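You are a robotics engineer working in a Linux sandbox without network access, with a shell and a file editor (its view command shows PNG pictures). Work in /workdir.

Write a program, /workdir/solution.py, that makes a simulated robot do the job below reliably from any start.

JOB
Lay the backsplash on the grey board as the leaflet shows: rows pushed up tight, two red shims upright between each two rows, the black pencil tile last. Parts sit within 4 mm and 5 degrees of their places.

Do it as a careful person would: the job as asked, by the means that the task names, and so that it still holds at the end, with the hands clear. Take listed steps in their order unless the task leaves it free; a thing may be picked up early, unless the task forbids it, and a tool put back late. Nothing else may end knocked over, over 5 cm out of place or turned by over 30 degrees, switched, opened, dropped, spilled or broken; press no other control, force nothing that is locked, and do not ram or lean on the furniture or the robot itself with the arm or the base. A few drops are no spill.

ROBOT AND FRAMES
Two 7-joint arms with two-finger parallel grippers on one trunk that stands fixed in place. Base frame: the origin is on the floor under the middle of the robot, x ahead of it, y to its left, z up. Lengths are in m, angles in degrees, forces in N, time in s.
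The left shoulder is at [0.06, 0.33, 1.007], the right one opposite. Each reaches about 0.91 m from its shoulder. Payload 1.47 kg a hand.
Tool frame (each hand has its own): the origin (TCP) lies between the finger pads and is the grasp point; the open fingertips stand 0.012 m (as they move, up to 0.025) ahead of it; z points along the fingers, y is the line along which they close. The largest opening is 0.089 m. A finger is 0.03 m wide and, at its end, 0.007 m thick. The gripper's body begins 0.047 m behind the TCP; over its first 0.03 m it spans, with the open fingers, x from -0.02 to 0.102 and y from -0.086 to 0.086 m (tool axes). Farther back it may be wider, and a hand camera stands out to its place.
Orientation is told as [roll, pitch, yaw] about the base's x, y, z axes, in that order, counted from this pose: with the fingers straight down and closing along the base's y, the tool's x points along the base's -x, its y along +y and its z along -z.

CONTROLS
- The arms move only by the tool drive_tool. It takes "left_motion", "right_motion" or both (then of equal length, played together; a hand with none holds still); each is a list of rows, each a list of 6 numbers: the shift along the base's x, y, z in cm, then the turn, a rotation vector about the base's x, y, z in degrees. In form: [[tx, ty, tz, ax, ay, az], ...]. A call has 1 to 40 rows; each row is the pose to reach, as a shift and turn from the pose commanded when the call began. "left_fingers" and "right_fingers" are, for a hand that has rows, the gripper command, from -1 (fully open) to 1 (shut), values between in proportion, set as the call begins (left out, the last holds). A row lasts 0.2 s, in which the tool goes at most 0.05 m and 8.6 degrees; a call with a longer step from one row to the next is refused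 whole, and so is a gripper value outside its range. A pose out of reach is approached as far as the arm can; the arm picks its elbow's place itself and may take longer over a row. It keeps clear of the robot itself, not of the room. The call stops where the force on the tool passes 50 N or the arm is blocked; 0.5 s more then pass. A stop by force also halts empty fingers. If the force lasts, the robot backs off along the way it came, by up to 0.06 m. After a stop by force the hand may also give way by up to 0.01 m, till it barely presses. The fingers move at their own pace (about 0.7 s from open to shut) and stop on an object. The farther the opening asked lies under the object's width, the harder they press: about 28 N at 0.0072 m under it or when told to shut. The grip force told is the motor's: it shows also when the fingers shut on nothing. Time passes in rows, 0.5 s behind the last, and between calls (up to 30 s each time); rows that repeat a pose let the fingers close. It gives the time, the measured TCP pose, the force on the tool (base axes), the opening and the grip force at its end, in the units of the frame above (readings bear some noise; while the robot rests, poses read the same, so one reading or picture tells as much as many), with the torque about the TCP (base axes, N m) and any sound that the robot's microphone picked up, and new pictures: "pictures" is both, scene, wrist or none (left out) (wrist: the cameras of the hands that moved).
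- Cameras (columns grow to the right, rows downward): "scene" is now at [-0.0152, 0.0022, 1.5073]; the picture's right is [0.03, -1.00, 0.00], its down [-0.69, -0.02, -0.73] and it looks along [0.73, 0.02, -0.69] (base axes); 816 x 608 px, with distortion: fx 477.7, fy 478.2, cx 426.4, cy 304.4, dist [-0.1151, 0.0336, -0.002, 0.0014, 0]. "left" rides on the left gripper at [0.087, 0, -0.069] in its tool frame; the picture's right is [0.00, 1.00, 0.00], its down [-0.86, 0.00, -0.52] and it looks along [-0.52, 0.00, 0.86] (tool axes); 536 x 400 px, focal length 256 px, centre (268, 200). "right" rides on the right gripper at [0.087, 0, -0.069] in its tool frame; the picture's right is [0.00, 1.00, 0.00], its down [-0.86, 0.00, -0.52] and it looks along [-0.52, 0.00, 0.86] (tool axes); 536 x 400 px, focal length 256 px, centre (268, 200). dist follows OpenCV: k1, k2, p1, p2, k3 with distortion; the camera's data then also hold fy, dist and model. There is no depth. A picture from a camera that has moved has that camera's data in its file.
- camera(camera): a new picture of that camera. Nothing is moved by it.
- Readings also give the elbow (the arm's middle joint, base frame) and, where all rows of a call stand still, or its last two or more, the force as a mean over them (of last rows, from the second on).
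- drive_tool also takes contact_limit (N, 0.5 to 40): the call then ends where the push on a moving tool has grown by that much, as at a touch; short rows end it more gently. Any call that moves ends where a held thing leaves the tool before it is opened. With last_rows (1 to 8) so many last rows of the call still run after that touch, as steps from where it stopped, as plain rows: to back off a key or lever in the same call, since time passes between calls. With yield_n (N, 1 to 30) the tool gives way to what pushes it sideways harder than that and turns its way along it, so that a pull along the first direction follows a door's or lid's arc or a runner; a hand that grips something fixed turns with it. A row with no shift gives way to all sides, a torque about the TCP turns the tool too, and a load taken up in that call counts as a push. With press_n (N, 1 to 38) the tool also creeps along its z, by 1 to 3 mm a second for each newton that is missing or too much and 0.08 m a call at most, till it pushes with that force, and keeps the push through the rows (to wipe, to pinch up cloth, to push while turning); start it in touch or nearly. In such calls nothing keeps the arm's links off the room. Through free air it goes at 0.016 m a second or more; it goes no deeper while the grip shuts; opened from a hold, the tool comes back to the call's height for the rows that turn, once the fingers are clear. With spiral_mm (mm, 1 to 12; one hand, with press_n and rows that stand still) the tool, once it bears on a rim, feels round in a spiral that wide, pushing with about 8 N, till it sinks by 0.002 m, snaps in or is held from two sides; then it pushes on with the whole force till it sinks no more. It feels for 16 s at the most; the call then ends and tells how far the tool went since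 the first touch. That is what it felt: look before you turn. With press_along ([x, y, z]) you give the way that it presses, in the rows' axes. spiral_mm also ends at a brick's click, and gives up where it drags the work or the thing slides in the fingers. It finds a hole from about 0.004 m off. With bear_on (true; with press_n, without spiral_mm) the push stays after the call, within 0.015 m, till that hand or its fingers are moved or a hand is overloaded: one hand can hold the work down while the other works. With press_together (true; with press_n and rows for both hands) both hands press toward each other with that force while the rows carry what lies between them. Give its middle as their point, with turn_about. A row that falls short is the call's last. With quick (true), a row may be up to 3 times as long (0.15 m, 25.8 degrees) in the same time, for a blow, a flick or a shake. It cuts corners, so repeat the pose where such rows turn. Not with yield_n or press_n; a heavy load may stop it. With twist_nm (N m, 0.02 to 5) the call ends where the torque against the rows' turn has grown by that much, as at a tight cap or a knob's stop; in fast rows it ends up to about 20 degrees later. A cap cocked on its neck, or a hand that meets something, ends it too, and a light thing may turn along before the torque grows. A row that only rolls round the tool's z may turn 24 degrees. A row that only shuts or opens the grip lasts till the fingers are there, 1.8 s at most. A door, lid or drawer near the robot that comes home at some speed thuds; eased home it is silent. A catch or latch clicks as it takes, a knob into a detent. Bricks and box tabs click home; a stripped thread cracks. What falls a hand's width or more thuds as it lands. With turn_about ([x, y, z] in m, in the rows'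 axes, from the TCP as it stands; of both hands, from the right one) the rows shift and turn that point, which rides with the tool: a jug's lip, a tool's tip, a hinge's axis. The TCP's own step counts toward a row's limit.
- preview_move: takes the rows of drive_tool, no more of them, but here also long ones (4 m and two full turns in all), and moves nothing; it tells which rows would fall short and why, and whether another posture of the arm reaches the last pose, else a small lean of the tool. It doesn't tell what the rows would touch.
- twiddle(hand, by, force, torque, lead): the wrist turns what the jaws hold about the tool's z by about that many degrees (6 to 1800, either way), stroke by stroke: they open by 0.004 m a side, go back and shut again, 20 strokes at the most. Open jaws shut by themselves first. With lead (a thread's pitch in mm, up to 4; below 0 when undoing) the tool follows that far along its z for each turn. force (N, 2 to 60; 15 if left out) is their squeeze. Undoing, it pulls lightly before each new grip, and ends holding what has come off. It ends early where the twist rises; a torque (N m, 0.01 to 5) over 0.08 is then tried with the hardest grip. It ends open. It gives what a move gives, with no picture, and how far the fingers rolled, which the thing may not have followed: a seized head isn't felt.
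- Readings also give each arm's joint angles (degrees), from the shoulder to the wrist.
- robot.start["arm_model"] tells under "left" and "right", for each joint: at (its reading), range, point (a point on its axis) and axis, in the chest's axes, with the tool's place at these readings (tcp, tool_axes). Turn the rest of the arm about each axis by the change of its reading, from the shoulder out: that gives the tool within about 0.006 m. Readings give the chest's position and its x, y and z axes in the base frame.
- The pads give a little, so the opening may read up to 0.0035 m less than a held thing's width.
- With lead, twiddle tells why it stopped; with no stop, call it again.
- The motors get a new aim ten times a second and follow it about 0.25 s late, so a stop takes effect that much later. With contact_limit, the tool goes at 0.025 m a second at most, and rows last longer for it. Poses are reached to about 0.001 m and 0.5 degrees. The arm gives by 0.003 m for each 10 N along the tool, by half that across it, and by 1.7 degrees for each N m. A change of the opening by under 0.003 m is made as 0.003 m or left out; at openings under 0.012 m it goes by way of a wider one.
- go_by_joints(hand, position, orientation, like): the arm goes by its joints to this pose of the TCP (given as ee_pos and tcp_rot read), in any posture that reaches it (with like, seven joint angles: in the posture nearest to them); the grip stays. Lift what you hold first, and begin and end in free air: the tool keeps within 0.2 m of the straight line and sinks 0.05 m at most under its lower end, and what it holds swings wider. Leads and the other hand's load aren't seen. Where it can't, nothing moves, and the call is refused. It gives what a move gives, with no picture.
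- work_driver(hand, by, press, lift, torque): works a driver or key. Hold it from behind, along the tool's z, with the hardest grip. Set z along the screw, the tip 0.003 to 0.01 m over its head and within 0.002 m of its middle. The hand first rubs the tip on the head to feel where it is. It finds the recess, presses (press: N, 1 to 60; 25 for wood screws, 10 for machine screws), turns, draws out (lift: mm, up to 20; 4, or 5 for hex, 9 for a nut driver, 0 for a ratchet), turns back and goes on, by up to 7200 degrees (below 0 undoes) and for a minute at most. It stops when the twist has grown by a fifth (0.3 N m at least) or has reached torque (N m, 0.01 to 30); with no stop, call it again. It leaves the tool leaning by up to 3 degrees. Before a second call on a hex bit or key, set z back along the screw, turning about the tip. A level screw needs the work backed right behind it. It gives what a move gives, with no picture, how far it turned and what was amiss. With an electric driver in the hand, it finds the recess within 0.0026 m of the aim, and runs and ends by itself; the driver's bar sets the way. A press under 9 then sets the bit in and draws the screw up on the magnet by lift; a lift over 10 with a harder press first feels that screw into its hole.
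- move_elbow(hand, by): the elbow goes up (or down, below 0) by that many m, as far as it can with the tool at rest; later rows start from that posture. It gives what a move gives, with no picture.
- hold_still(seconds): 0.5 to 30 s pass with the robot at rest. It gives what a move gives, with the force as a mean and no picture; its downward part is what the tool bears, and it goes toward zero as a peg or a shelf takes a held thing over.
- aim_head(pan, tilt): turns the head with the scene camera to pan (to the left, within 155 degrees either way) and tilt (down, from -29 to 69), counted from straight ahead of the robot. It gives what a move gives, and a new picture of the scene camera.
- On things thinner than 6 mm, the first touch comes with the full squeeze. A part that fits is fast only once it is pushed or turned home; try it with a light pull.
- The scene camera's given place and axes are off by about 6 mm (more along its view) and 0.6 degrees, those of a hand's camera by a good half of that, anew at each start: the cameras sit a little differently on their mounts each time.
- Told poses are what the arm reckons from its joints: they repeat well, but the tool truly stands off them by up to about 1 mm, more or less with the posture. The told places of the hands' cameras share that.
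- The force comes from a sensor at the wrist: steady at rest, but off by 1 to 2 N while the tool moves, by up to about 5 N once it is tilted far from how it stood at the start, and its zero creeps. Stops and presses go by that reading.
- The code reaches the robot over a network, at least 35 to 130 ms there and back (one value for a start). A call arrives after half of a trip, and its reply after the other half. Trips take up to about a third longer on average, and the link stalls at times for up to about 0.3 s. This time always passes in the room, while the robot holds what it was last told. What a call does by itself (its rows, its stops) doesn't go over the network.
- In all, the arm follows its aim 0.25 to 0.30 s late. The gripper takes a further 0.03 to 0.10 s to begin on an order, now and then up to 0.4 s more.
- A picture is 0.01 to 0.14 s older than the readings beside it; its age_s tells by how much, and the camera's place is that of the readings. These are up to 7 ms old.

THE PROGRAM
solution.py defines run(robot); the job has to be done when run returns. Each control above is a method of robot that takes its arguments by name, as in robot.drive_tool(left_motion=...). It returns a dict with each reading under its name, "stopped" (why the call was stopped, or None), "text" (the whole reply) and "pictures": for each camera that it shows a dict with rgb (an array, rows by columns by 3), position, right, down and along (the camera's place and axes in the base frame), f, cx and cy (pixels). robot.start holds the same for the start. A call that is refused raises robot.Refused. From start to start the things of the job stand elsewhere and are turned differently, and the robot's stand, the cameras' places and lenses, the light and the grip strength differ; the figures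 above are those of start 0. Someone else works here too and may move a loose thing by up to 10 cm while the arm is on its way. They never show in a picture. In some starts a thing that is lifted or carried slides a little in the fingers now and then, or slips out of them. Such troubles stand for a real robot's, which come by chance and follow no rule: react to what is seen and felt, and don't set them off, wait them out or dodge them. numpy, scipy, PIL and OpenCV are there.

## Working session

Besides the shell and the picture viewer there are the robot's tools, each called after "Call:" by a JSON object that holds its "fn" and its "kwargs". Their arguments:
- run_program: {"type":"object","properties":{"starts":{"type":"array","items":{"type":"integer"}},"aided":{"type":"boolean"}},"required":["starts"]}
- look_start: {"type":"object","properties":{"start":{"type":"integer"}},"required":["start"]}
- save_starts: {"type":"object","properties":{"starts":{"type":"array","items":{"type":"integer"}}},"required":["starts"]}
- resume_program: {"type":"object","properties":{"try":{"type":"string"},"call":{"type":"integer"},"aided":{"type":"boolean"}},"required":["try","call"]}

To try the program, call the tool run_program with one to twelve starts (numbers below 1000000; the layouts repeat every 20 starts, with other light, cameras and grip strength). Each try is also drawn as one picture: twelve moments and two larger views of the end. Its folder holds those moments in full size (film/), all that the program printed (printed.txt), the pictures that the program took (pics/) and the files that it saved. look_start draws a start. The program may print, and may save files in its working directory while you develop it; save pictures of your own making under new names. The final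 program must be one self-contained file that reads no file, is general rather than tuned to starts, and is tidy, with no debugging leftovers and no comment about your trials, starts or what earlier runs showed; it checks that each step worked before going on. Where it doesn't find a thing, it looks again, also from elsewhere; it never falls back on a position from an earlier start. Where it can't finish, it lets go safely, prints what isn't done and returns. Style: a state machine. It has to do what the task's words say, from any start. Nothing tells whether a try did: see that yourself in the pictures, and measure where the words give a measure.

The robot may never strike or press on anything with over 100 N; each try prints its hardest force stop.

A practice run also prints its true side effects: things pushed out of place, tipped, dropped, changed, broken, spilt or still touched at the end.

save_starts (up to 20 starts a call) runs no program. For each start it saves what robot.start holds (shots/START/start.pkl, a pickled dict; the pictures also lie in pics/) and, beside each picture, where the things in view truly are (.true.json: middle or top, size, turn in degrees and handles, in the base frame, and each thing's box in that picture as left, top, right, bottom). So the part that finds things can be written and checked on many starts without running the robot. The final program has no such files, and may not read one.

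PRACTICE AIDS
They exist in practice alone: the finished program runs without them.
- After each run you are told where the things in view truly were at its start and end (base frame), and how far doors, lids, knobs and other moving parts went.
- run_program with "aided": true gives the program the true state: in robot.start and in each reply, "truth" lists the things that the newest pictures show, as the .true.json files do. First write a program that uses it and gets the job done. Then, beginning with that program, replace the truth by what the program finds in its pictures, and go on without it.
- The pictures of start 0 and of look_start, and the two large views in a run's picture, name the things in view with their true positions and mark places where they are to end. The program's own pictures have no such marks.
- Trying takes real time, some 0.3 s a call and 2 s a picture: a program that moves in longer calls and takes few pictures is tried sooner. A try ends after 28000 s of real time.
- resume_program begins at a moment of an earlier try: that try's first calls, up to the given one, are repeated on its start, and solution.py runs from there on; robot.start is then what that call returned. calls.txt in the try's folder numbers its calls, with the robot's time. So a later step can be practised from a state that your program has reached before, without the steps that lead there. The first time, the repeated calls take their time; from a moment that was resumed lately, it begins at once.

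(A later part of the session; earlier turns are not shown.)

```bash
cd /workdir && ls && wc -l src/*.py && cat build.sh && cat ed.py
```

```text
__pycache__
ba.py
build.sh
bx.sh
cs.py
ed.py
ev.sh
exp1.py
exp_base.py
final_029.py
head.py
kin.py
lastpic.py
leaf.py
lg.sh
lib.py
lv.sh
m1.py
m2.py
m3.py
mont.py
mount_left.npy
mount_right.npy
old
pics
rp.py
runs
sb.sh
seg.sh
shots
solution.py
src
start0
t1.py
t2.py
t_bare.py
t_bias.py
t_cal.py
t_chk.py
t_chk2.py
t_chk3.py
t_col.py
t_det.py
t_end.py
t_end2.py
t_err.py
t_ex.py
t_fin.py
t_fit.py
t_hand.py
t_ik.py
t_ik2.py
t_j.py
t_leaf.py
t_leaf2.py
t_log.py
t_pen.py
t_re.py
t_shim.py
t_slide.py
t_sw.py
t_sweep.py
t_unit.py
t_up.py
tri.py
v
v_pen.png
  147 src/a_model.py
  290 src/b_vision.py
  227 src/c_arm.py
  239 src/d_bench.py
  820 src/e_job.py
  131 src/z_dev.py
 1854 total
#!/bin/bash
# build.sh final | build.sh [drop rates, e.g. "tile=0.4,red=0.5,black=1"]
cd /workdir
if [ "$1" = final ]; then cat src/[a-y]_*.py > solution.py; else cat src/[a-z]_*.py | sed "s/dict(DROPS)/dict($1)/" > solution.py; fi
python3 -m py_compile solution.py && wc -l solution.py
F={'A':'src/a_model.py','B':'src/b_vision.py','C':'src/c_arm.py','D':'src/d_bench.py','J':'src/e_job.py','Z':'src/z_dev.py'}
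def sub(f,a,b,n=1):
    f=F.get(f,f); s=open(f).read(); assert a in s,(f,a); open(f,'w').write(s.replace(a,b) if n==0 else s.replace(a,b,n))
def between(f,a,b,new):
    f=F.get(f,f); s=open(f).read(); i=s.index(a); j=s.index(b,i) if b else len(s); open(f,'w').write(s[:i]+new+s[j:])
```

```bash
cd /workdir && cat src/a_model.py src/d_bench.py
```

```text
"""Lay the backsplash sample on the grey board with two arms.

The head camera finds the board and the parts.  Each hand camera is calibrated on the board's screws and then
measures every part before the grip and after the release.  A row is laid a finger's width from the one before it,
two shims go into that gap, and the row is pushed up tight and measured.  The pencil tile comes last.

A part that was moved or has slipped from the fingers is searched for and looked at from three sides.  If it lies
askew or in the way, it is first put down on a free spot of the table.  From there a fallen shim goes back into a
rack, and an upturned tile is turned over.

Lengths are in metres, angles in degrees.  Board coordinates: u runs away from the inner face of the near batten,
v to the left of the board's middle, h upward from the grey face.
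"""
from collections import Counter, namedtuple
from dataclasses import dataclass, replace
from enum import Enum, auto
from functools import partial
from itertools import cycle, product

import cv2
import numpy as np
from scipy.optimize import least_squares
from scipy.spatial.transform import Rotation

# ---------------------------------------------------------------------------------------------------- the kit

# How a part's colour shows: the height down to which the sides have it, the doubt in that height, the radius of the
# upper edges, and the width of the bare rim around it.
Glaze = namedtuple("Glaze", "foot doubt radius rim")
# size: length, width, height.  turn: the angle after which the outline is the same again.
# depth: how far below the upper face the fingertips go.
Kind = namedtuple("Kind", "name colour size glaze turn depth", defaults=(180, 0.0075))

FULL, HALF = (0.105, 0.050, 0.010), (0.050, 0.050, 0.010)
GLAZES = {"white": Glaze(0.008, 0.003, 0.0025, 0.0),
          "green": Glaze(0.0055, 0.003, 0.0025, 0.0),
          "blue": Glaze(0.0055, 0.003, 0.0025, 0.0)}
WHITE, GREEN, BLUE = (Kind(f"{c} tile", c, FULL, glaze) for c, glaze in GLAZES.items())
WHITE_HALF, GREEN_HALF, BLUE_HALF = (Kind(f"{c} half tile", c, HALF, glaze, 90) for c, glaze in GLAZES.items())
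PENCIL = Kind("pencil tile", "black", (0.269, 0.016, 0.016), Glaze(0.004, 0.004, 0.006, 0.001), depth=0.0125)
TILES = (WHITE, GREEN, BLUE, WHITE_HALF, GREEN_HALF, BLUE_HALF, PENCIL)
UPTURNED = tuple(kind._replace(name="upturned tile", colour="bare", glaze=Glaze(0.008, 0.003, 0.0, 0.0))
                 for kind in (WHITE, WHITE_HALF))
BOARD = Kind("board", "grey", (0.275, 0.271, 0.011), Glaze(0.011, 0.0, 0.0, 0.0))

# A shim is shaped like a U and stands on its legs.  When it lies flat, its first axis points to the legs' ends.
SHIM = Kind("shim", "red", (0.026, 0.0044, 0.040), Glaze(0.0, 0.0, 0.0, 0.0), depth=0.018)
FLAT_SHIM = SHIM._replace(size=(0.040, 0.026, 0.0044), depth=0.0037)
EDGEWISE_SHIM = SHIM._replace(size=(0.0044, 0.040, 0.026), depth=0.0075)
TO_UPEND = (FLAT_SHIM, *UPTURNED)
CORNERS = np.array(list(product((-1, 1), repeat=3)))
SHIM_BLOCKS = np.array([CORNERS * (0.004, 0.0022, 0.020) + (-0.009, 0, 0),
                        CORNERS * (0.004, 0.0022, 0.020) + (0.009, 0, 0),
                        CORNERS * (0.013, 0.0022, 0.007) + (0, 0, 0.013)])

# The leaflet's rows, from the near batten on: each tile with the v of its middle.
ROWS = (((WHITE, 0.0825), (GREEN, -0.0275), (BLUE_HALF, -0.110)),
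        ((GREEN_HALF, 0.110), (WHITE, 0.0275), (WHITE, -0.0825)),
        ((BLUE, 0.0825), (WHITE, -0.0275), (GREEN_HALF, -0.110)),
        ((WHITE_HALF, 0.110), (BLUE, 0.0275), (WHITE, -0.0825)))
SHIM_V = 0.110
JOINT = SHIM.size[1]
PITCH = FULL[1] + JOINT

BOARD_HEIGHT = 0.751          # nominal; each hand feels for the true height
BATTEN_WIDTH, BATTEN_HEIGHT = 0.018, 0.008
SCREWS = np.array([(u, v, 0.0085) for u in (-0.009, 0.130, 0.2605) for v in (-0.1445, 0.1445)])
RACK, RACK_FLOOR, GROOVE = (0.030, 0.164, 0.014), 0.004, 0.005

UP = np.array([0.0, 0.0, 1.0])


def spin(angle, axis="z"):
    return Rotation.from_euler(axis, angle, degrees=True).as_matrix()


def wrap(angle, period):
    return (angle + period / 2) % period - period / 2


def lattice(first, second, third=0.0):
    """Points (first[i], second[j], third) as an array of rows and columns."""
    return np.stack(np.broadcast_arrays(np.asarray(first)[:, None], np.asarray(second)[None, :], third), -1)


@dataclass(eq=False)
class Frame:
    """A place and three axes (the columns of a matrix)."""
    origin: np.ndarray
    axes: np.ndarray

    def outward(self, local):
        return np.asarray(local) @ self.axes.T + self.origin

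    def inward(self, points):
        return (np.asarray(points) - self.origin) @ self.axes

    @property
    def yaw(self):
        return np.degrees(np.arctan2(self.axes[1, 0], self.axes[0, 0]))


@dataclass(eq=False)
class Part(Frame):
    """A part of the kit, with the origin in its middle; match tells how well the pictures bore it out."""
    kind: Kind
    match: float = 0.9

    @property
    def half(self):
        return np.array(self.kind.size) / 2

    @property
    def top(self):
        """The height of the highest corner."""
        return self.origin[2] + abs(self.axes[2]) @ self.half

    @property
    def footprint(self):
        """Points all over the part, a little above its underside."""
        along, across = np.linspace(-1, 1, 21) * self.half[0], np.linspace(-1, 1, 7) * self.half[1]
        return self.outward(lattice(along, across, 0.004 - self.half[2]))

    def distance(self, points):
        """Distance of points from the part's outline seen from above; negative inside."""
        flat = np.array(points, float)
        flat[..., 2] = self.origin[2]
        beyond = np.abs(self.inward(flat)[..., :2]) - self.half[:2]
        return np.linalg.norm(np.maximum(beyond, 0), axis=-1) + np.minimum(beyond.max(-1), 0)

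    def resting_on(self, floor):
        """The same part, level on a floor."""
        return replace(self, origin=np.append(self.origin[:2], floor + self.half[2]), axes=spin(self.yaw))


def as_it_lies(shim):
    """A shim in any attitude, described such that the fingers can take it from above by two edges that are level."""
    slopes = abs(shim.axes[2])
    if shim.axes[2, 2] > 0.9:
        return shim
    closing = 0 if slopes[0] < max(slopes[2], 0.2) else 2
    along, upward = sorted({0, 1, 2} - {closing}, key=lambda axis: slopes[axis])
    first, third = -shim.axes[:, along], shim.axes[:, upward] * np.sign(shim.axes[2, upward])
    size = tuple(SHIM.size[axis] for axis in (along, closing, upward))
    kind = FLAT_SHIM if size == FLAT_SHIM.size else SHIM._replace(size=size, depth=min(0.84 * size[2], 0.0075))
    return replace(shim, axes=np.column_stack([first, np.cross(third, first), third]), kind=kind)

# ------------------------------------------------------------------------------------------------------ bench

FINGER_GAP = 0.011            # a row is laid this far from the one before it, which leaves room for a finger
SHIM_PLAY = 0.003             # a shim goes into a gap this much wider than itself, where it cannot topple
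SPAN_U, SPAN_V = (-0.07, 0.36), (-0.62, 0.62)
LEAST_ROOM, AMPLE_ROOM = FINGER_THICKNESS + 0.0035, FINGER_THICKNESS + 0.011
# The corners of the hand camera and of the gripper's body, in the tool's frame.
HAND_CORNERS = np.array([(x, sign * y, z) for sign in (-1, 1) for x, y, z in
                         ((0.105, 0.03, -0.045), (0.115, 0.03, -0.09), (0.02, 0.08, -0.047), (-0.02, 0.08, -0.047))])


@dataclass(eq=False)
class Slot:
    """A part's place in the pattern.  The part is first set down slack farther from the near batten."""
    kind: Kind
    row: int
    u: float
    v: float
    slack: float
    part: Part = None
    pushed_to: float = None
    checked: bool = False
    corrections: int = 0

    @property
    def at_end(self):
        return abs(self.v) + self.kind.size[0] / 2 > SHIM_V

    @property
    def backed(self):
        """Whether something stops the part when it is pushed: the batten, a shim or, for the pencil, the last row."""
        return self.row == 0 or self.at_end

    def fill(self, part, pushed_to=None):
        self.part, self.pushed_to, self.checked = part, pushed_to, False

    def __str__(self):
        return f"{self.kind.name} of row {self.row + 1} at {self.v * 1000:+.0f} mm"


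def pattern():
    """The slots row by row, in the order of the work; the pencil tile makes a row of its own."""
    rows = []
    for row, tiles in enumerate(ROWS):
        near = row * PITCH
        slots = [Slot(kind, row, near + FULL[1] / 2, v, FINGER_GAP - JOINT * (row > 0)) for kind, v in tiles]
        if row:
            slots += [Slot(SHIM, row, near - JOINT / 2, v, SHIM_PLAY / 2) for v in (SHIM_V, -SHIM_V)]
        rows.append(slots)
    far = len(ROWS) * PITCH - JOINT
    return rows + [[Slot(PENCIL, len(ROWS), far + PENCIL.size[1] / 2, 0.0, FINGER_GAP)]]


class Bench:
    """What is known of the bench: the board, the racks, the loose parts, the filled slots and the failed grips."""

    def __init__(self, board):
        self.board = board
        self.rows = pattern()
        self.slots = [slot for row in self.rows for slot in row]
        self.loose, self.racks = [], {}
        self.found, self.doubted, self.failed_grips = [], [], []

    # -- what stands where

    @property
    def table(self):
        return self.board.origin[2] - BOARD.size[2]

    @property
    def parts(self):
        return self.loose + [slot.part for slot in self.slots if slot.part]

    def block(self, u, v, length, width, height):
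        """A fixed thing that stands on the table."""
        middle = self.board.outward((u, v, height / 2 - BOARD.size[2]))
        return Part(middle, self.board.axes, Kind("fixture", None, (length, width, height), None))

    @property
    def things(self):
        """The table, the board with its battens, the racks and the parts."""
        (length, width, height), wide = BOARD.size, BATTEN_WIDTH
        battens = [self.block((length - wide) / 2, sign * (width + wide) / 2, length + wide, wide,
                              height + BATTEN_HEIGHT) for sign in (-1, 1)]
        battens.append(self.block(-wide / 2, 0, wide, width, height + BATTEN_HEIGHT))
        flats = [self.block(0, 0, 2.0, 2.0, 0), self.block(length / 2, 0, length, width, height)]
        return flats + battens + list(self.racks.values()) + self.parts

    def floor(self, point):
        """The height of the highest thing under a point."""
        return max(thing.top for thing in self.things if thing.distance(point) < 0)

    def over_board(self, point):
        return self.block(BOARD.size[0] / 2, 0, *BOARD.size).distance(point) < 0

    def over_rack(self, point):
        return any(rack.distance(point) < 0 for rack in self.racks.values())

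    def standing_shim(self, point):
        """A shim that stands along the rows at a point: in a rack, on the board or on the table."""
        floor = self.table + RACK_FLOOR * self.over_rack(point) + BOARD.size[2] * self.over_board(point)
        return Part(point, spin(self.board.yaw + 90), SHIM).resting_on(floor)

    def vacancy(self, near):
        """A point on top of the rack on the side of another point where there is room for a shim, or None."""
        sign = np.sign(self.board.inward(near)[1])
        if sign not in self.racks:
            return None
        points = (self.racks[sign].outward((0, sign * way * (RACK[1] / 2 - 0.02), RACK[2] / 2)) for way in (-1, 0, 1))
        shims = [part for part in self.loose if part.kind.colour == "red" and self.over_rack(part.origin)]
        return next((point for point in points if all(shim.distance(point) > 0.035 for shim in shims)), None)

    def missing(self):
        """The kinds of which fewer parts are known than the pattern asks for."""
        short = Counter(slot.kind.name for slot in self.slots) - Counter(part.kind.name for part in self.parts)
        return [kind for kind in (*TILES, SHIM) if short[kind.name]]

    def strayed(self, part):
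        """Whether a loose part has toppled or rests on another thing; a flat shim waits for room in the rack."""
        if part.kind in TILES or part.kind is FLAT_SHIM and self.vacancy(part.origin) is None:
            return part.top > self.table + part.kind.size[2] + 0.003
        return part.kind is not SHIM or self.over_board(part.origin)

    def confirmed(self, part):
        """Take note of a doubt about a part; tells whether a search has just borne it out after the same doubt."""
        again = any(np.linalg.norm(point - part.origin) < 0.008 for point in self.doubted)
        self.doubted.append(part.origin)
        return again and part in self.found

    def admit(self, part):
        """Take note of a part that was found; if it lies all but in a place that is due, it counts as laid."""
        row = min(slot.row for slot in self.slots if not slot.part)
        slots = [slot for slot in self.rows[row] if not slot.part and slot.kind is part.kind and self.fits(slot, part)]
        if slots:
            self.place(slots[0], part)
        else:
            self.loose.append(part)
            self.found.append(part)

    def place(self, slot, part):
        """Take note of a part in its slot; a tile is yet to be pushed, unless a later row stands behind it."""
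        slot.fill(part, None if slot.kind is SHIM or self.open_behind(slot) else 0.0)

    # -- the pattern

    def target(self, slot, off_u=0.0, off_v=0.0):
        """The slot's part as it is to lie, or off that place by some amount."""
        return Part(self.board.outward((slot.u + off_u, slot.v + off_v, slot.kind.size[2] / 2)),
                    spin(self.board.yaw + 90), slot.kind)

    def error(self, slot, part=None):
        """How far a part, or else the slot's own, is from the slot's place: along u, along v and in yaw."""
        part = part or slot.part
        u, v, _ = self.board.inward(part.origin)
        return u - slot.u, v - slot.v, wrap(part.yaw - self.board.yaw - 90, slot.kind.turn)

    def residue(self, slot):
        """The error of a laid part, less what a push is still to remove.

        A slight overlap with a neighbour is an error of measurement; with a larger one the part rests on it.
        """
        u, v, yaw = self.error(slot)
        low, high = self.lane(slot)
        within = np.clip(v, min(low - slot.v, 0), max(high - slot.v, 0))
        v = within if abs(v - within) < 0.002 else v
        return np.array([0, v, 0] if slot.pushed_to is None else [u - slot.pushed_to, v, yaw])

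    def in_place(self, slot, tolerance):
        """Whether a part is pushed up and within tolerance; the tiles fix the yaw of a shim, so its lean counts."""
        u, v, angle = self.error(slot)
        if slot.kind is SHIM:
            angle = np.degrees(np.arccos(min(slot.part.axes[2, 2], 1)))
        return (slot.kind is SHIM or slot.pushed_to == 0) and all(np.abs([u, v, angle]) <= tolerance)

    def fits(self, slot, part):
        """Whether a part lies on the board so near a slot's place that a push or a shift brings it there."""
        u, v, yaw = self.error(slot, part)
        least = -0.006 if slot.kind is SHIM else 2 * self.aim(slot) - SHIM_PLAY
        return least < u < 0.015 and abs(v) < 0.01 and abs(yaw) < 6 and part.top < self.target(slot).top + 0.002

    def aim(self, slot):
        """How far short of its place a tile is to be pushed for now: it leaves a gap until its shim is in."""
        waiting = any(other.kind is SHIM and not other.part and abs(other.v - slot.v) < slot.kind.size[0] / 2
                      for other in self.rows[slot.row])
        return SHIM_PLAY if waiting else 0.0

    def open_behind(self, slot):
        return not any(other.part for other in self.slots if other.row > slot.row)

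    def lane(self, slot):
        """The range of v within which a slot's tile fits between the battens and its laid neighbours."""
        low, high = -BOARD.size[1] / 2, BOARD.size[1] / 2
        for other in self.rows[slot.row]:
            if other.part and other is not slot and other.kind is not SHIM and slot.kind is not SHIM:
                v = self.board.inward(other.part.origin)[1]
                if other.v > slot.v:
                    high = min(high, v - other.part.half[0])
                else:
                    low = max(low, v + other.part.half[0])
        return low + slot.kind.size[0] / 2, high - slot.kind.size[0] / 2

    # -- room for the hand

    def clearance(self, points, apart_from=None):
        """Distances, seen from above, of some points from all that rises above them; fingers thicken farther up."""
        distances = [np.ones(points.shape[:-1])]
        for thing in self.things:
            rise = thing.top - points[..., 2]
            if thing is not apart_from and rise.max() > 0.002:
                bulge = np.interp(rise, (0.0076, 0.008, 0.036, 0.045), (0, 0.007, 0.007, 0.016))
                distances.append(np.where(rise > 0.002, thing.distance(points) - bulge, 1))
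        return np.min(distances, 0)

    def room(self, part, tips):
        """The free width beside a part, on its worse side, for fingertips that go down to a frame."""
        if any(np.linalg.norm(tips.origin - failed.origin) < 0.006 and abs(tips.axes[:, 1] @ failed.axes[:, 1]) > 0.98
               for failed in self.failed_grips):
            return 0.0
        along, widths = np.linspace(-1, 1, 13) * (FINGER_WIDTH / 2 + 0.002), np.arange(0, AMPLE_ROOM, 0.0005)
        sides = np.array([lattice(along, sign * (part.half[1] + widths)) for sign in (-1, 1)])
        free = self.clearance(tips.outward(sides), part).min((0, 1)) > 0
        return AMPLE_ROOM if free.all() else widths[free.argmin()]

    def hand_is_clear(self, pose):
        """Whether the hand stays above all things, and in front of the leaflet, which leans back behind the board."""
        corners = frame_of(pose).outward(HAND_CORNERS)
        u, v, h = self.board.inward(corners).T
        if np.any((u > 0.335 + 0.6 * h) & (abs(v) < 0.27)):
            return False
        return h.min() > SHIM.size[2] + 0.005 or self.clearance(corners - 0.005 * UP).min() > 0

    def free_spots(self, kind, yaw, sign, span_v):
        """A part laid at spots on one side of the table: first those with ample room, and of these the nearest."""
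        us, vs = np.arange(0.21, kind.size[0] / 2 - 0.011, -0.015), sign * np.arange(*span_v, 0.015)
        spots = [Part(point, spin(yaw), kind).resting_on(self.table)
                 for point in self.board.outward(lattice(us, vs)).reshape(-1, 3)]
        rooms = self.clearance(np.array([spot.footprint for spot in spots])).min((1, 2))
        ways = np.linalg.norm([spot.origin - self.board.outward((0.13, 0, 0)) for spot in spots], axis=1)
        return [spots[k] for k in np.argsort(ways / 50 - np.minimum(rooms, 0.035))]
```

```bash
cd /workdir && head -c 29000 src/e_job.py
```

```text
# -------------------------------------------------------------------------------------------------------- job

CARRY_HEIGHT = 0.052          # of a carried part's underside above the board, which clears the standing shims
TILTS = (0, 10, 20, 28)
HEAD_POSES = ((0, 55), (15, 48), (-15, 48), (0, 64))
GRIP_OFFSETS = (0, -0.01, 0.01, -0.02, 0.02, -0.028, 0.028)
SHIM_NUDGES = [(0.00075 * step, 0) for step in (0, 2, -2, 1, -1, 3, -3, 4, -4)]
GROOVE_NUDGES = sorted(np.arange(-0.003, 0.0031, 0.0004), key=abs)
TILE_NUDGES = ((0, 0), (0.003, 0), (0, 0.003), (0, -0.003), (0.003, 0.005), (0.003, -0.005))
CORRECT_FROM = (0.0028, 0.002, 3.0)          # errors along u, along v and in yaw
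TOLERANCE = (0.004, 0.004, 5.0)
CORRECTIONS_ALLOWED, SEARCHES_ALLOWED, SETBACKS_ALLOWED, STEPS_ALLOWED = 3, 3, 30, 900

Grip = namedtuple("Grip", "cost arm tips pose room")


class State(Enum):
    FIND_BOARD = auto()
    SIGHT_BOARD = auto()
    CALIBRATE = auto()
    SURVEY = auto()
    SEEK = auto()
    CHOOSE = auto()
    APPROACH = auto()
    FREE = auto()
    GRIP = auto()
    CARRY = auto()
    SET_DOWN = auto()
    INSPECT = auto()
    SHIFT = auto()
    CENTRE = auto()
    PUSH = auto()
    CHECK = auto()
    PARK = auto()
    STAND_UP = auto()
    TURN_OVER = auto()
    RECOVER = auto()
    FINISH = auto()
    DONE = auto()


class Job:
    """The state machine: each state has a method of its name, which returns the next state."""

    def __init__(self, robot):
        self.robot = robot
        self.arms = [Arm(robot, "left"), Arm(robot, "right")]
        self.head_poses = cycle(HEAD_POSES)
        self.head_mount = self.head_grey = self.head_sighting = None
        self.bench = None
        self.arm = self.part = self.plan = self.held = None
        self.slot = None                      # where the part in work is to go; None if it is to be parked
        self.disturbed = False                # whether something may have struck the laid parts
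        self.searches = self.setbacks = self.steps = 0

    def run(self):
        state = State.FIND_BOARD
        while state is not State.DONE:
            self.steps += 1
            try:
                state = getattr(self, state.name.lower())()
            except (Setback, self.robot.Refused) as setback:
                print(f"Setback in {state.name}: {setback}")
                self.setbacks += 1
                if state is State.FINISH:
                    return
                state = State.RECOVER if self.setbacks < SETBACKS_ALLOWED + 4 else State.FINISH

    # -- getting to know the bench

    def turn_head(self):
        pan, tilt = next(self.head_poses)
        return self.robot.aim_head(pan=pan, tilt=tilt)["pictures"]["scene"]

    def head_look(self):
        for arm in self.arms:
            arm.rest()
        return View(self.robot.camera(camera="scene")["pictures"]["scene"], self.head_mount, self.head_grey)

    def find_board(self):
        for arm in self.arms:
            arm.home()
        base = Frame(np.zeros(3), np.eye(3))
        for _ in HEAD_POSES:
            view = View(self.turn_head())
            view.grey = view.mean_logs(lattice(np.arange(0.35, 0.75, 0.01), np.arange(-0.45, 0.45, 0.01), BOARD_HEIGHT))
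            for found in search(view, BOARD, base, (0.3, 0.8), (-0.35, 0.35), BOARD_HEIGHT - BOARD.size[2], cell=0.004):
                board = Frame(found.origin, spin(wrap(found.yaw, 90)))
                board.origin = board.outward((-BOARD.size[0] / 2, 0, BOARD.size[2] / 2))
                screws = self.screws_in(view, board, 0.012)
                if len(screws) >= 4:
                    self.bench, self.head_sighting = Bench(board), (view, screws)
                    self.head_grey = self.grey_card(view)
                    return State.SIGHT_BOARD
        print("The board was not found.")
        return State.FINISH

    @staticmethod
    def screws_in(view, board, radius):
        """The board's screws that a view shows within a radius of their places, each with its point and pixel."""
        found = [(screw, find_screw(view, board.outward(screw), radius)) for screw in SCREWS]
        return [(screw, point, view.project(point)) for screw, point in found if point is not None]

    def grey_card(self, view):
        face = lattice(np.linspace(0.03, 0.25, 12), np.linspace(-0.11, 0.11, 12))
        return view.mean_logs(self.bench.board.outward(face))

    def sight_board(self):
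        """The head camera may be some centimetres out, so a hand camera corrects the board's place."""
        board = self.bench.board
        self.take(self.arms[0])
        view = self.arm.glide(pose_at(board.outward((0.11, 0.0, 0.19)), board.yaw, 20), opening=0.0, look=True)
        offsets = [point - board.outward(screw) for screw, point, _ in self.screws_in(view, board, 0.06)]
        if len(offsets) < 4:
            raise Setback("the hand camera does not see the board's screws")
        self.bench.board = Frame(board.origin + np.median(offsets, 0), board.axes)
        return State.CALIBRATE

    def calibrate(self):
        """Feel the board's height, then fit its place and the three cameras' mounts to the screws seen."""
        board, heights, sightings = self.bench.board, [], [(2, *self.head_sighting)]
        for index, arm in enumerate(self.arms):
            self.take(arm)
            for u, v, h, heading, tilt in ((0.11, 0.0, 0.19, 0, 20), (0.13, 0.0, 0.18, -90, 15),
                                           (0.13, 0.06, 0.09, -90, 0), (0.07, 0.09, 0.08, 0, 0)):
                pose = pose_at(board.outward((u, v * arm.sign, h)), board.yaw + heading * arm.sign, tilt)
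                view = arm.glide(pose, opening=0.0, look=True)
                sightings.append((index, view, self.screws_in(view, board, 0.028)))
                if arm.grey is None:
                    arm.grey = self.grey_card(view)
            arm.glide(at_height(arm.pose, board.origin[2] + hang(0, 0) + 0.012))
            if not arm.feel(raised(arm.pose, -0.03), limit=3.5):
                raise Setback("the board was not felt")
            heights.append(arm.tool.origin[2] - hang(0, 0))

        def board_of(values):
            origin = np.append(board.origin[:2] + values[:2], np.mean(heights))
            return Frame(origin, spin(board.yaw + np.degrees(values[2])))

        def misses(values):
            mounts, placed, result = values[3:].reshape(3, 6), board_of(values), []
            for index, view, screws in sightings:
                view.remount(mounts[index])
                result += [view.project(placed.outward(screw)) - pixel for screw, _, pixel in screws]
            return np.concatenate(result)

        doubt = np.concatenate([[1, 1, 1], np.tile([0.004] * 3 + [0.007] * 3, 2), [0.007] * 3 + [0.011] * 3])
        values = np.zeros(len(doubt))
        for softness in (5.0, 0.4):
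            values = least_squares(lambda x: np.append(misses(x), 0.3 * x / doubt), values,
                                   loss="soft_l1", f_scale=softness, x_scale=0.001).x
        if len(misses(values)) < 40 or np.median(abs(misses(values))) > 0.7:
            raise Setback("the cameras do not agree on the board")
        self.bench.board = board_of(values)
        self.arms[0].mount, self.arms[1].mount, self.head_mount = values[3:].reshape(3, 6)
        return State.SURVEY

    def survey(self):
        """Find the tiles on the table and the shims in their racks with the head camera."""
        view, bench = self.head_look(), self.bench
        bench.loose = []
        guesses = [part for kind in TILES
                   for part in search(view, kind, bench.board, SPAN_U, SPAN_V, bench.table, bench.parts)]
        for guess in sorted(guesses, key=lambda part: -part.match):
            taken = any(other.distance(guess.origin) < 0 or guess.distance(other.origin) < 0 for other in bench.parts)
            if guess.kind in bench.missing() and guess.match > 0.45 and not taken:
                part = refine([view], guess, reach=0.005)
                if part.match > 0.7 and not bench.over_board(part.origin):
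                    bench.loose.append(part)
        for sign in (-1, 1):
            shims = []
            for point in red_patches(view, bench.board, (0.26, 0.34), sorted((sign * 0.2, sign * 0.45)),
                                     bench.table + 0.033):
                shim = Part(point, spin(bench.board.yaw + 90), SHIM).resting_on(bench.table + RACK_FLOOR)
                shims.append(refine([view], shim, UNTURNED, 0.005, above=shim.top - 0.017))
            shims = [shim for shim in shims if shim.match > 0.6]
            if len(shims) == 3:
                u, v, _ = bench.board.inward(np.mean([shim.origin for shim in shims], 0))
                bench.racks.setdefault(sign, bench.block(u, v, *RACK))
            bench.loose += shims
        return State.CHOOSE

    # -- searching for a lost part

    def seek(self):
        """Search for a part that is unaccounted for: follow up each sign of its colour with a close look."""
        bench, sought = self.bench, self.bench.missing()
        sought += [kind for kind in UPTURNED if any(other.size == kind.size for other in sought)]
        for view in self.overviews():
            for colour in dict.fromkeys(kind.colour for kind in sought):
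                kinds = [kind for kind in sought if kind.colour == colour]
                for point in self.signs(view, kinds)[:2]:
                    part = self.examine(point, kinds)
                    if part:
                        bench.admit(part)
                        return State.CHOOSE
        self.searches += 1
        self.turn_head()
        return State.SURVEY

    def overviews(self):
        """The head camera's picture, then those of the hands from above either side and above the board."""
        yield self.head_look()
        board = self.bench.board
        for arm, v in zip(self.arms * 2, (0.38, -0.38, 0.05)):
            self.take(arm)
            yield arm.glide(pose_at(board.outward((0.18, v, 0.18)), board.yaw, 28), opening=WIDEST, look=True)

    def signs(self, view, kinds):
        """Points where a view shows something like one of some kinds, the likeliest first."""
        bench = self.bench
        if SHIM in kinds:
            return red_patches(view, bench.board, (SPAN_U[0], 0.44), SPAN_V, bench.board.origin[2], bench.parts)
        guesses = [part for kind in kinds
                   for part in search(view, kind, bench.board, SPAN_U, SPAN_V, bench.table + 0.008, bench.parts)]
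        return [guess.origin for guess in sorted(guesses, key=lambda part: -part.match)]

    def examine(self, point, kinds):
        """Look at a point from three sides; gives the new part of one of some kinds that lies there, or None."""
        bench, board, options = self.bench, self.bench.board, []
        (u, v, _), h = board.inward(point), 0.16 if PENCIL in kinds else 0.10
        for arm, tilt in product(sorted(self.arms, key=lambda arm: np.linalg.norm(arm.shoulder - point)), (28, 0)):
            poses = [pose_at(board.outward((u + du - 0.0015 * tilt, v + dv, h)), board.yaw, tilt)
                     for du, dv in ((0.027, 0), (-0.053, 0.085), (-0.053, -0.085))]
            options.append((arm, [pose for pose in poses if self.strain(arm, pose) < np.inf]))
        arm, poses = max(options, key=lambda option: len(option[1]))
        if len(poses) < 2:
            return None
        self.take(arm)
        views = [arm.glide(pose, opening=WIDEST, look=True) for pose in poses]
        part = self.shim_in(views, point) if SHIM in kinds else self.tile_in(views, point, kinds)
        if not part or any(other.kind.colour == part.kind.colour and other.distance(part.origin) < 0.003
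                           and abs(other.origin[2] - part.origin[2]) < 0.004 for other in bench.parts):
            return None
        if part.kind is not SHIM:
            level = refine(views, part.resting_on(bench.floor(part.origin)), reach=0.004)
            return level if level.match > part.match - 0.15 else part
        return part

    def tile_in(self, views, point, kinds):
        """The tile near a point, which may lie tilted or on top of others."""
        bench = self.bench
        spans = [(middle - 0.04, middle + 0.04) for middle in bench.board.inward(point)[:2]]
        guesses = [guess for kind, lift in product(kinds, (0.0, 0.011, 0.022))
                   for guess in search(views[0], kind, bench.board, *spans, bench.table + lift, bench.parts)[:2]]
        part = best_match(refine(views, refine(views, guess, ANY_WAY, 0.01), ANY_WAY, 0.004) for guess in guesses)
        return part if part and part.match > 0.5 else None

    def shim_in(self, views, point):
        """The shim near a point, on its legs, on its head or fallen."""
        bench, masks = self.bench, red_masks(views, point, self.bench.parts)
        if min(map(cv2.countNonZero, masks)) < 30:
            return None
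        middle, agreement = triangulate(views, masks, point), partial(overlap, views, masks)
        guess = bench.standing_shim(middle)
        shim = fit_standing(views, guess, guess.top - 0.017)
        if shim.match < 0.85 and bench.over_rack(middle):
            guess = Part(middle, bench.board.axes, EDGEWISE_SHIM).resting_on(bench.table + RACK_FLOOR)
            edgewise = refine(views, guess, UNTURNED, above=bench.table + RACK[2] + 0.003)
            if edgewise.match > 0.85:
                return edgewise
        if shim.match < 0.85:
            shim = fit_fallen(views, masks, middle)
        shim = max((shim, replace(shim, axes=shim.axes * (-1, 1, -1))), key=agreement)
        return as_it_lies(shim) if agreement(shim) > 0.45 else None

    # -- deciding what comes next

    def choose(self):
        """Clear away what has strayed and find what is missing; otherwise go on with the first unfinished row."""
        bench = self.bench
        if self.setbacks > SETBACKS_ALLOWED or self.steps > STEPS_ALLOWED:
            return State.FINISH
        strays = [part for part in bench.loose if bench.strayed(part)]
        if strays:
            self.slot, self.part = None, max(strays, key=lambda part: part.top)
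            self.plan = self.best_grip(self.part, None)
            if not self.plan:
                raise Setback(f"the {self.part.kind.name} is out of reach")
            return State.APPROACH
        if bench.missing() and self.searches < SEARCHES_ALLOWED:
            return State.SEEK
        if self.disturbed:
            return State.CHECK
        for row in bench.rows:
            state = self.correction_in(row) or self.step_in(row)
            if state:
                return state
        return State.FINISH

    def correction_in(self, row):
        """The state that corrects a part that was measured to be off its place, if there is one."""
        for slot in row:
            if slot.part and slot.corrections < CORRECTIONS_ALLOWED:
                residue = self.bench.residue(slot)
                off_u, off_v, turned = abs(residue) > CORRECT_FROM
                if (turned or off_u and residue[0] > 0) and self.bench.open_behind(slot):
                    state = State.PUSH
                elif off_u or off_v:
                    state = State.CENTRE if slot.kind is SHIM else State.SHIFT
                else:
                    continue
                self.slot, slot.corrections = slot, slot.corrections + 1
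                return state
        return None

    def step_in(self, row):
        """Within a row: lay the tiles, narrow the gap, set the shims, push the tiles up tight, and check it all."""
        tiles = [slot for slot in row if slot.kind is not SHIM]
        if not all(slot.part for slot in tiles):
            return self.choose_part([slot for slot in tiles if not slot.part])
        due = [slot for slot in tiles if slot.pushed_to != self.bench.aim(slot) and self.bench.open_behind(slot)]
        ends = [slot for slot in due if slot.backed]
        shims = [slot for slot in row if not slot.part]
        if shims and not ends:
            return self.choose_part(shims)
        if due:
            self.slot = min(ends or due, key=lambda slot: self.pusher(slot)[0] is not self.arm)
            return State.PUSH
        return None if all(slot.checked for slot in row) else State.CHECK

    def choose_part(self, empty):
        """Take the easiest part for one of some empty slots, those at the ends of the row first."""
        options = []
        for slot in empty:
            grips = [(self.best_grip(part, slot), part) for part in self.bench.loose if part.kind is slot.kind]
            grip, part = min((pair for pair in grips if pair[0]), key=lambda pair: pair[0].cost, default=(None, None))
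            if grip:
                options.append(((not slot.at_end, grip.room < LEAST_ROOM, grip.arm is not self.arm), slot, part, grip))
        if not options:
            print(f"No {empty[0].kind.name} is in sight and in reach.")
            return State.FINISH
        _, self.slot, self.part, self.plan = min(options, key=lambda option: option[0])
        return State.APPROACH

    def strain(self, arm, *poses):
        """How awkward some poses are for an arm; infinite if one is out of reach or the hand has no room there."""
        if not all(arm.reaches(pose) and self.bench.hand_is_clear(pose) for pose in poses):
            return np.inf
        return 0.1 * (poses[0][4] + abs(poses[0][5])) + 100 * max(0.0, max(map(arm.stretch, poses)) - EASY_STRETCH)

    def easiest(self, poses, arms):
        """The arm and the pose that go together with the least strain."""
        arm, pose = min(product(arms, poses), key=lambda option: self.strain(*option) + option[0].stretch(option[1]))
        if self.strain(arm, pose) == np.inf:
            raise Setback("a place is out of reach")
        return arm, pose

    def grips(self, part, slot):
        """Ways to take a part across its width: the frames of the fingertips, each with the room that they have."""
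        farthest = max(part.half[0] - (0.02 if slot else 0.0), 0.0)
        for way, offset in product(np.arange(0, 180, part.kind.turn), GRIP_OFFSETS):
            if abs(offset) <= farthest:
                axes = part.axes @ spin(way)
                tips = Frame(part.origin + axes @ (offset, 0, part.half[2] - part.kind.depth), axes)
                yield tips, self.bench.room(part, tips)

    def best_grip(self, part, slot):
        """The best way for either arm to take a part such that it also reaches the slot, if any, or None."""
        board, options = self.bench.board, []
        goal = self.bench.target(slot, slot.slack).origin if slot else part.origin
        for (tips, room), arm, tilt in product(self.grips(part, slot), self.arms, TILTS):
            tips = Frame(tips.origin, tips.axes @ spin(arm.handy(tips.yaw) - tips.yaw))
            poses, turned = [pose_on(tips, part.kind.size[1], tilt)], board.yaw - 90 * arm.sign
            if slot:
                poses.append(pose_at(goal + spin(turned - tips.yaw) @ (poses[0][:3] - part.origin), turned, tilt))
            cost = (self.strain(arm, *poses) + 100 * (room < LEAST_ROOM) + 500 * (AMPLE_ROOM - room)
                    + 100 * abs(tips.inward(part.origin)[0]) + 0.02 * abs(tips.yaw)
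                    + 10 * np.linalg.norm(part.origin - goal) + 20 * max(0.0, -arm.sign * board.inward(part.origin)[1]))
            if cost < np.inf:
                options.append(Grip(cost, arm, tips, poses[0], room))
        return min(options, key=lambda grip: grip.cost, default=None)

    # -- fetching a part

    def take(self, arm):
        """Give the bench to one arm."""
        for other in self.arms:
            if other is not arm or other.drift > 100:
                other.rest()
        self.arm = arm

    def hover(self, pose, opening, look=False):
        """Bring the empty hand above a pose, passing over all that stands on the bench."""
        arm, clear = self.arm, self.bench.board.origin[2] + CARRY_HEIGHT
        above = at_height(pose, max(clear + hang(0.018, pose[4]), pose[2] + 0.05))
        if arm.pose[2] < clear + hang(0.018, arm.pose[4]) - 0.004:
            arm.glide(at_height(arm.pose, clear + hang(0.018, arm.pose[4])))
        return arm.glide(above, opening=opening, look=look)

    def facing(self, shim):
        """The pose in which the fingers stand at a shim's two edges and the camera sees its face."""
        heading = self.arm.handy(shim.yaw + 90)
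        poses = [at_height(pose_at(shim.origin, heading, tilt), shim.top - SHIM.depth + hang(0.04, tilt))
                 for tilt in TILTS]
        return self.easiest(poses, [self.arm])[1]

    def approach(self):
        """Look at the chosen part from close by, for it may have been moved since it was last seen."""
        bench, arm, part = self.bench, self.plan.arm, self.part
        self.take(arm)
        if part.kind is SHIM:
            view = self.hover(self.facing(part), 0.056, look=True)
            seen = refine([view], part, UNTURNED, above=part.top - SHIM.depth)
        else:
            view = self.hover(self.plan.pose, min(part.kind.size[1] + 0.03, WIDEST), look=True)
            seen = refine([view], part)
        if seen.match < min(0.75 * part.match, 0.7) or not seen.match:
            seen = part
            if not bench.confirmed(part):
                raise Setback(f"the {part.kind.name} is not where it was")
        bench.loose.remove(part)
        for index, other in enumerate(bench.loose):
            if other.kind in TILES and other.distance(seen.origin) < 0.1:
                near = refine([view], other, (0.003, 0.003, 0, 0, 0, 2), 0.004)
                bench.loose[index] = near if near.match > 0.85 else other
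        bench.loose.append(seen)
        self.part, self.plan = seen, self.best_grip(seen, self.slot)
        if not self.plan or self.plan.arm is not arm:
            return State.CHOOSE
        return State.GRIP if self.plan.room >= LEAST_ROOM or part.kind is SHIM else State.FREE

    def free(self):
        """Draw a part that lies too close to its neighbours to where the fingers fit beside it."""
        bench, part, options = self.bench, self.part, []
        least = min(bench.clearance(part.footprint, part).min() - 0.001, 0.003)
        nearest = min(bench.board.inward(part.origin)[0], 0.0)
        bench.loose.remove(part)
        for angle in np.arange(0, 360, 15):
            for length in np.arange(0.008, 0.065, 0.007):
                moved = replace(part, origin=part.origin + spin(part.yaw + angle)[:, 0] * length)
                if bench.clearance(moved.footprint).min() < least or bench.board.inward(moved.origin)[0] < nearest:
                    break
                room = max(room for _, room in self.grips(moved, self.slot))
                options.append((min(room, LEAST_ROOM + 0.005) - length / 20, room, moved))
        _, room, moved = max(options, key=lambda option: option[0], default=(0, 0, None))
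        if room < LEAST_ROOM or abs(part.axes[2, 2]) < 0.95:
            bench.loose.append(part)
            return self.make_room()
        self.drag(part, moved.origin - part.origin)
        bench.loose.append(moved)
        self.part, self.plan = moved, self.best_grip(moved, self.slot)
        return State.APPROACH if self.plan else State.CHOOSE

    def make_room(self):
        """Clear away the nearest loose part beside one that is hemmed in; failing that, try the grip as it is."""
        footprint = self.part.footprint
        for other in sorted(self.bench.loose, key=lambda other: other.distance(footprint).min()):
            if other is not self.part and other.distance(footprint).min() < AMPLE_ROOM + 0.007:
                plan = self.best_grip(other, None)
                if plan and plan.room >= LEAST_ROOM:
                    self.slot, self.part, self.plan = None, other, plan
                    return State.APPROACH
        return State.GRIP

    def drag(self, part, shift):
        """Press the fingertips lightly on a part's top, where they have room, and draw it along."""
        opening, poses = max(part.half[1] / 2, 0.007), []
        span = opening + 2 * FINGER_THICKNESS
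        sole = lattice(np.linspace(-0.5, 0.5, 7) * FINGER_WIDTH, np.linspace(-0.5, 0.5, 5) * span)
        spots = [Frame(part.outward(part.half * (a, b, 1)), spin(self.arm.handy(wrap(part.yaw, 90) + turn)))
                 for a, b, turn in product((0, -0.5, 0.5), (0, -0.5, 0.5), (0, 90))]
        spot = max(spots, key=lambda spot: min(0.002, *(self.bench.clearance(spot.outward(sole) + way).min()
                                                        for way in (0, shift))))
        for tilt in TILTS:
            pose = pose_at(np.zeros(3), spot.yaw, tilt)
            corner = frame_of(pose).outward((-FINGER_WIDTH / 2 * (tilt > 0), 0, fingertip(opening)))
            poses.append(shifted(pose, spot.origin - corner))
        arm, pose = self.easiest(poses, self.arms)
        self.take(arm)
        self.hover(pose, opening)
        arm.glide(raised(pose, 0.015))
        if not arm.feel(raised(pose, -0.008), step=0.0015) or arm.pose[2] > pose[2] + 0.006:
            raise Setback(f"the {part.kind.name} was not felt")
        goal = shifted(arm.pose, shift * (1 + 0.001 / np.linalg.norm(shift)))
        arm.creep(arm.pose, goal, goal, step=0.0015, press_n=5, press_along=[0, 0, -1])
        arm.glide(raised(arm.pose, 0.015))

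    def grip(self):
        plan, part = self.plan, self.part
        self.bench.failed_grips.append(plan.tips)
        self.close_on(part, plan.pose, part.kind.size[1] + max(plan.room, LEAST_ROOM) - FINGER_THICKNESS)
        self.bench.failed_grips.pop()
        return State.CARRY if self.slot else State.PARK

    def close_on(self, part, pose, opening):
        """Feel the open fingers down beside a part and shut them; beside a flat shim they go right to the floor."""
        arm, normal = self.arm, part.axes[:, 2]
        rise = max(thing.top for thing in self.bench.things if thing.distance(pose[:3]) < 0.055) - part.top
        above = shifted(pose, normal * (part.kind.depth + max(rise, 0) + 0.004))
        arm.glide(at_height(above, max(arm.pose[2], above[2])), above, opening=opening)
        deepest, step = (shifted(pose, -0.005 * normal), 0.001) if part.kind is FLAT_SHIM else (pose, 0.0025)
        touched = arm.feel(deepest, deepest, step=step, limit=4.0)
        if touched and (arm.pose - pose)[:3] @ normal > 0.4 * part.kind.depth:
            raise Setback(f"the fingers met something beside the {part.kind.name}")
        arm.set_fingers(0.0)
        if not arm.holds(part.kind.size[1]):
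            raise Setback(f"the fingers missed the {part.kind.name}")
        self.held = Part(arm.tool.inward(part.origin) * (1, 0, 1), arm.tool.axes.T @ part.axes, part.kind)
        self.bench.loose.remove(part)

    # -- laying it

    def pose_for(self, origin, pitch=0.0, heading=None):
        """The pose that brings the held part's middle to a point, pitched so far, and by default along the rows."""
        heading = self.bench.board.yaw - 90 * self.arm.sign if heading is None else heading
        tilt = np.degrees(np.arctan2(self.held.axes[0, 2], -self.held.axes[2, 2])) + pitch
        pose = pose_at(np.zeros(3), heading, tilt)
        return shifted(pose, origin - frame_of(pose).outward(self.held.origin))

    def bring(self, *waypoints):
        """Lift the held part and carry it along some waypoints."""
        arm = self.arm
        z = max(waypoints[-1][2], arm.pose[2] + 0.04)
        arm.glide(*(at_height(pose, z) for pose in (arm.pose, *waypoints)))
        self.assure_hold()

    def assure_hold(self):
        if not self.arm.holds(self.held.kind.size[1]):
            raise Setback(f"the {self.held.kind.name} has left the fingers")

    def let_go(self):
        self.arm.set_fingers(0.026 if self.held.kind is SHIM else self.arm.opening + 0.0045)
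        self.held = None

    def carry(self):
        """Carry the part round the laid rows to above its slot."""
        slot, board = self.slot, self.bench.board
        above = self.pose_for(self.bench.target(slot, slot.slack).origin + CARRY_HEIGHT * UP)
        (u, v, _), far = board.inward(self.arm.pose[:3]), board.inward(above[:3])[0]
        if slot.kind is PENCIL:
            v = np.sign(v) * max(abs(v), PENCIL.size[0] / 2 + BOARD.size[1] / 2 + BATTEN_WIDTH)
        corner = pose_at(board.outward((far, v, 0)), *above[3:])
        self.bring(*([corner] if slot.kind is PENCIL or slot.row and far > u + 0.03 else []), above)
        return State.SET_DOWN

    def set_down(self):
        """Lower the part between its neighbours until it rests on the board, and let go of it."""
        slot = self.slot
        target = self.bench.target(slot, slot.slack)
        pose = self.thread_pencil(target.origin) if slot.kind is PENCIL else self.enter(target.origin)
        if not self.arm.feel(raised(pose, 0.002), raised(pose, -0.008)):
            raise Setback(f"the {slot.
```

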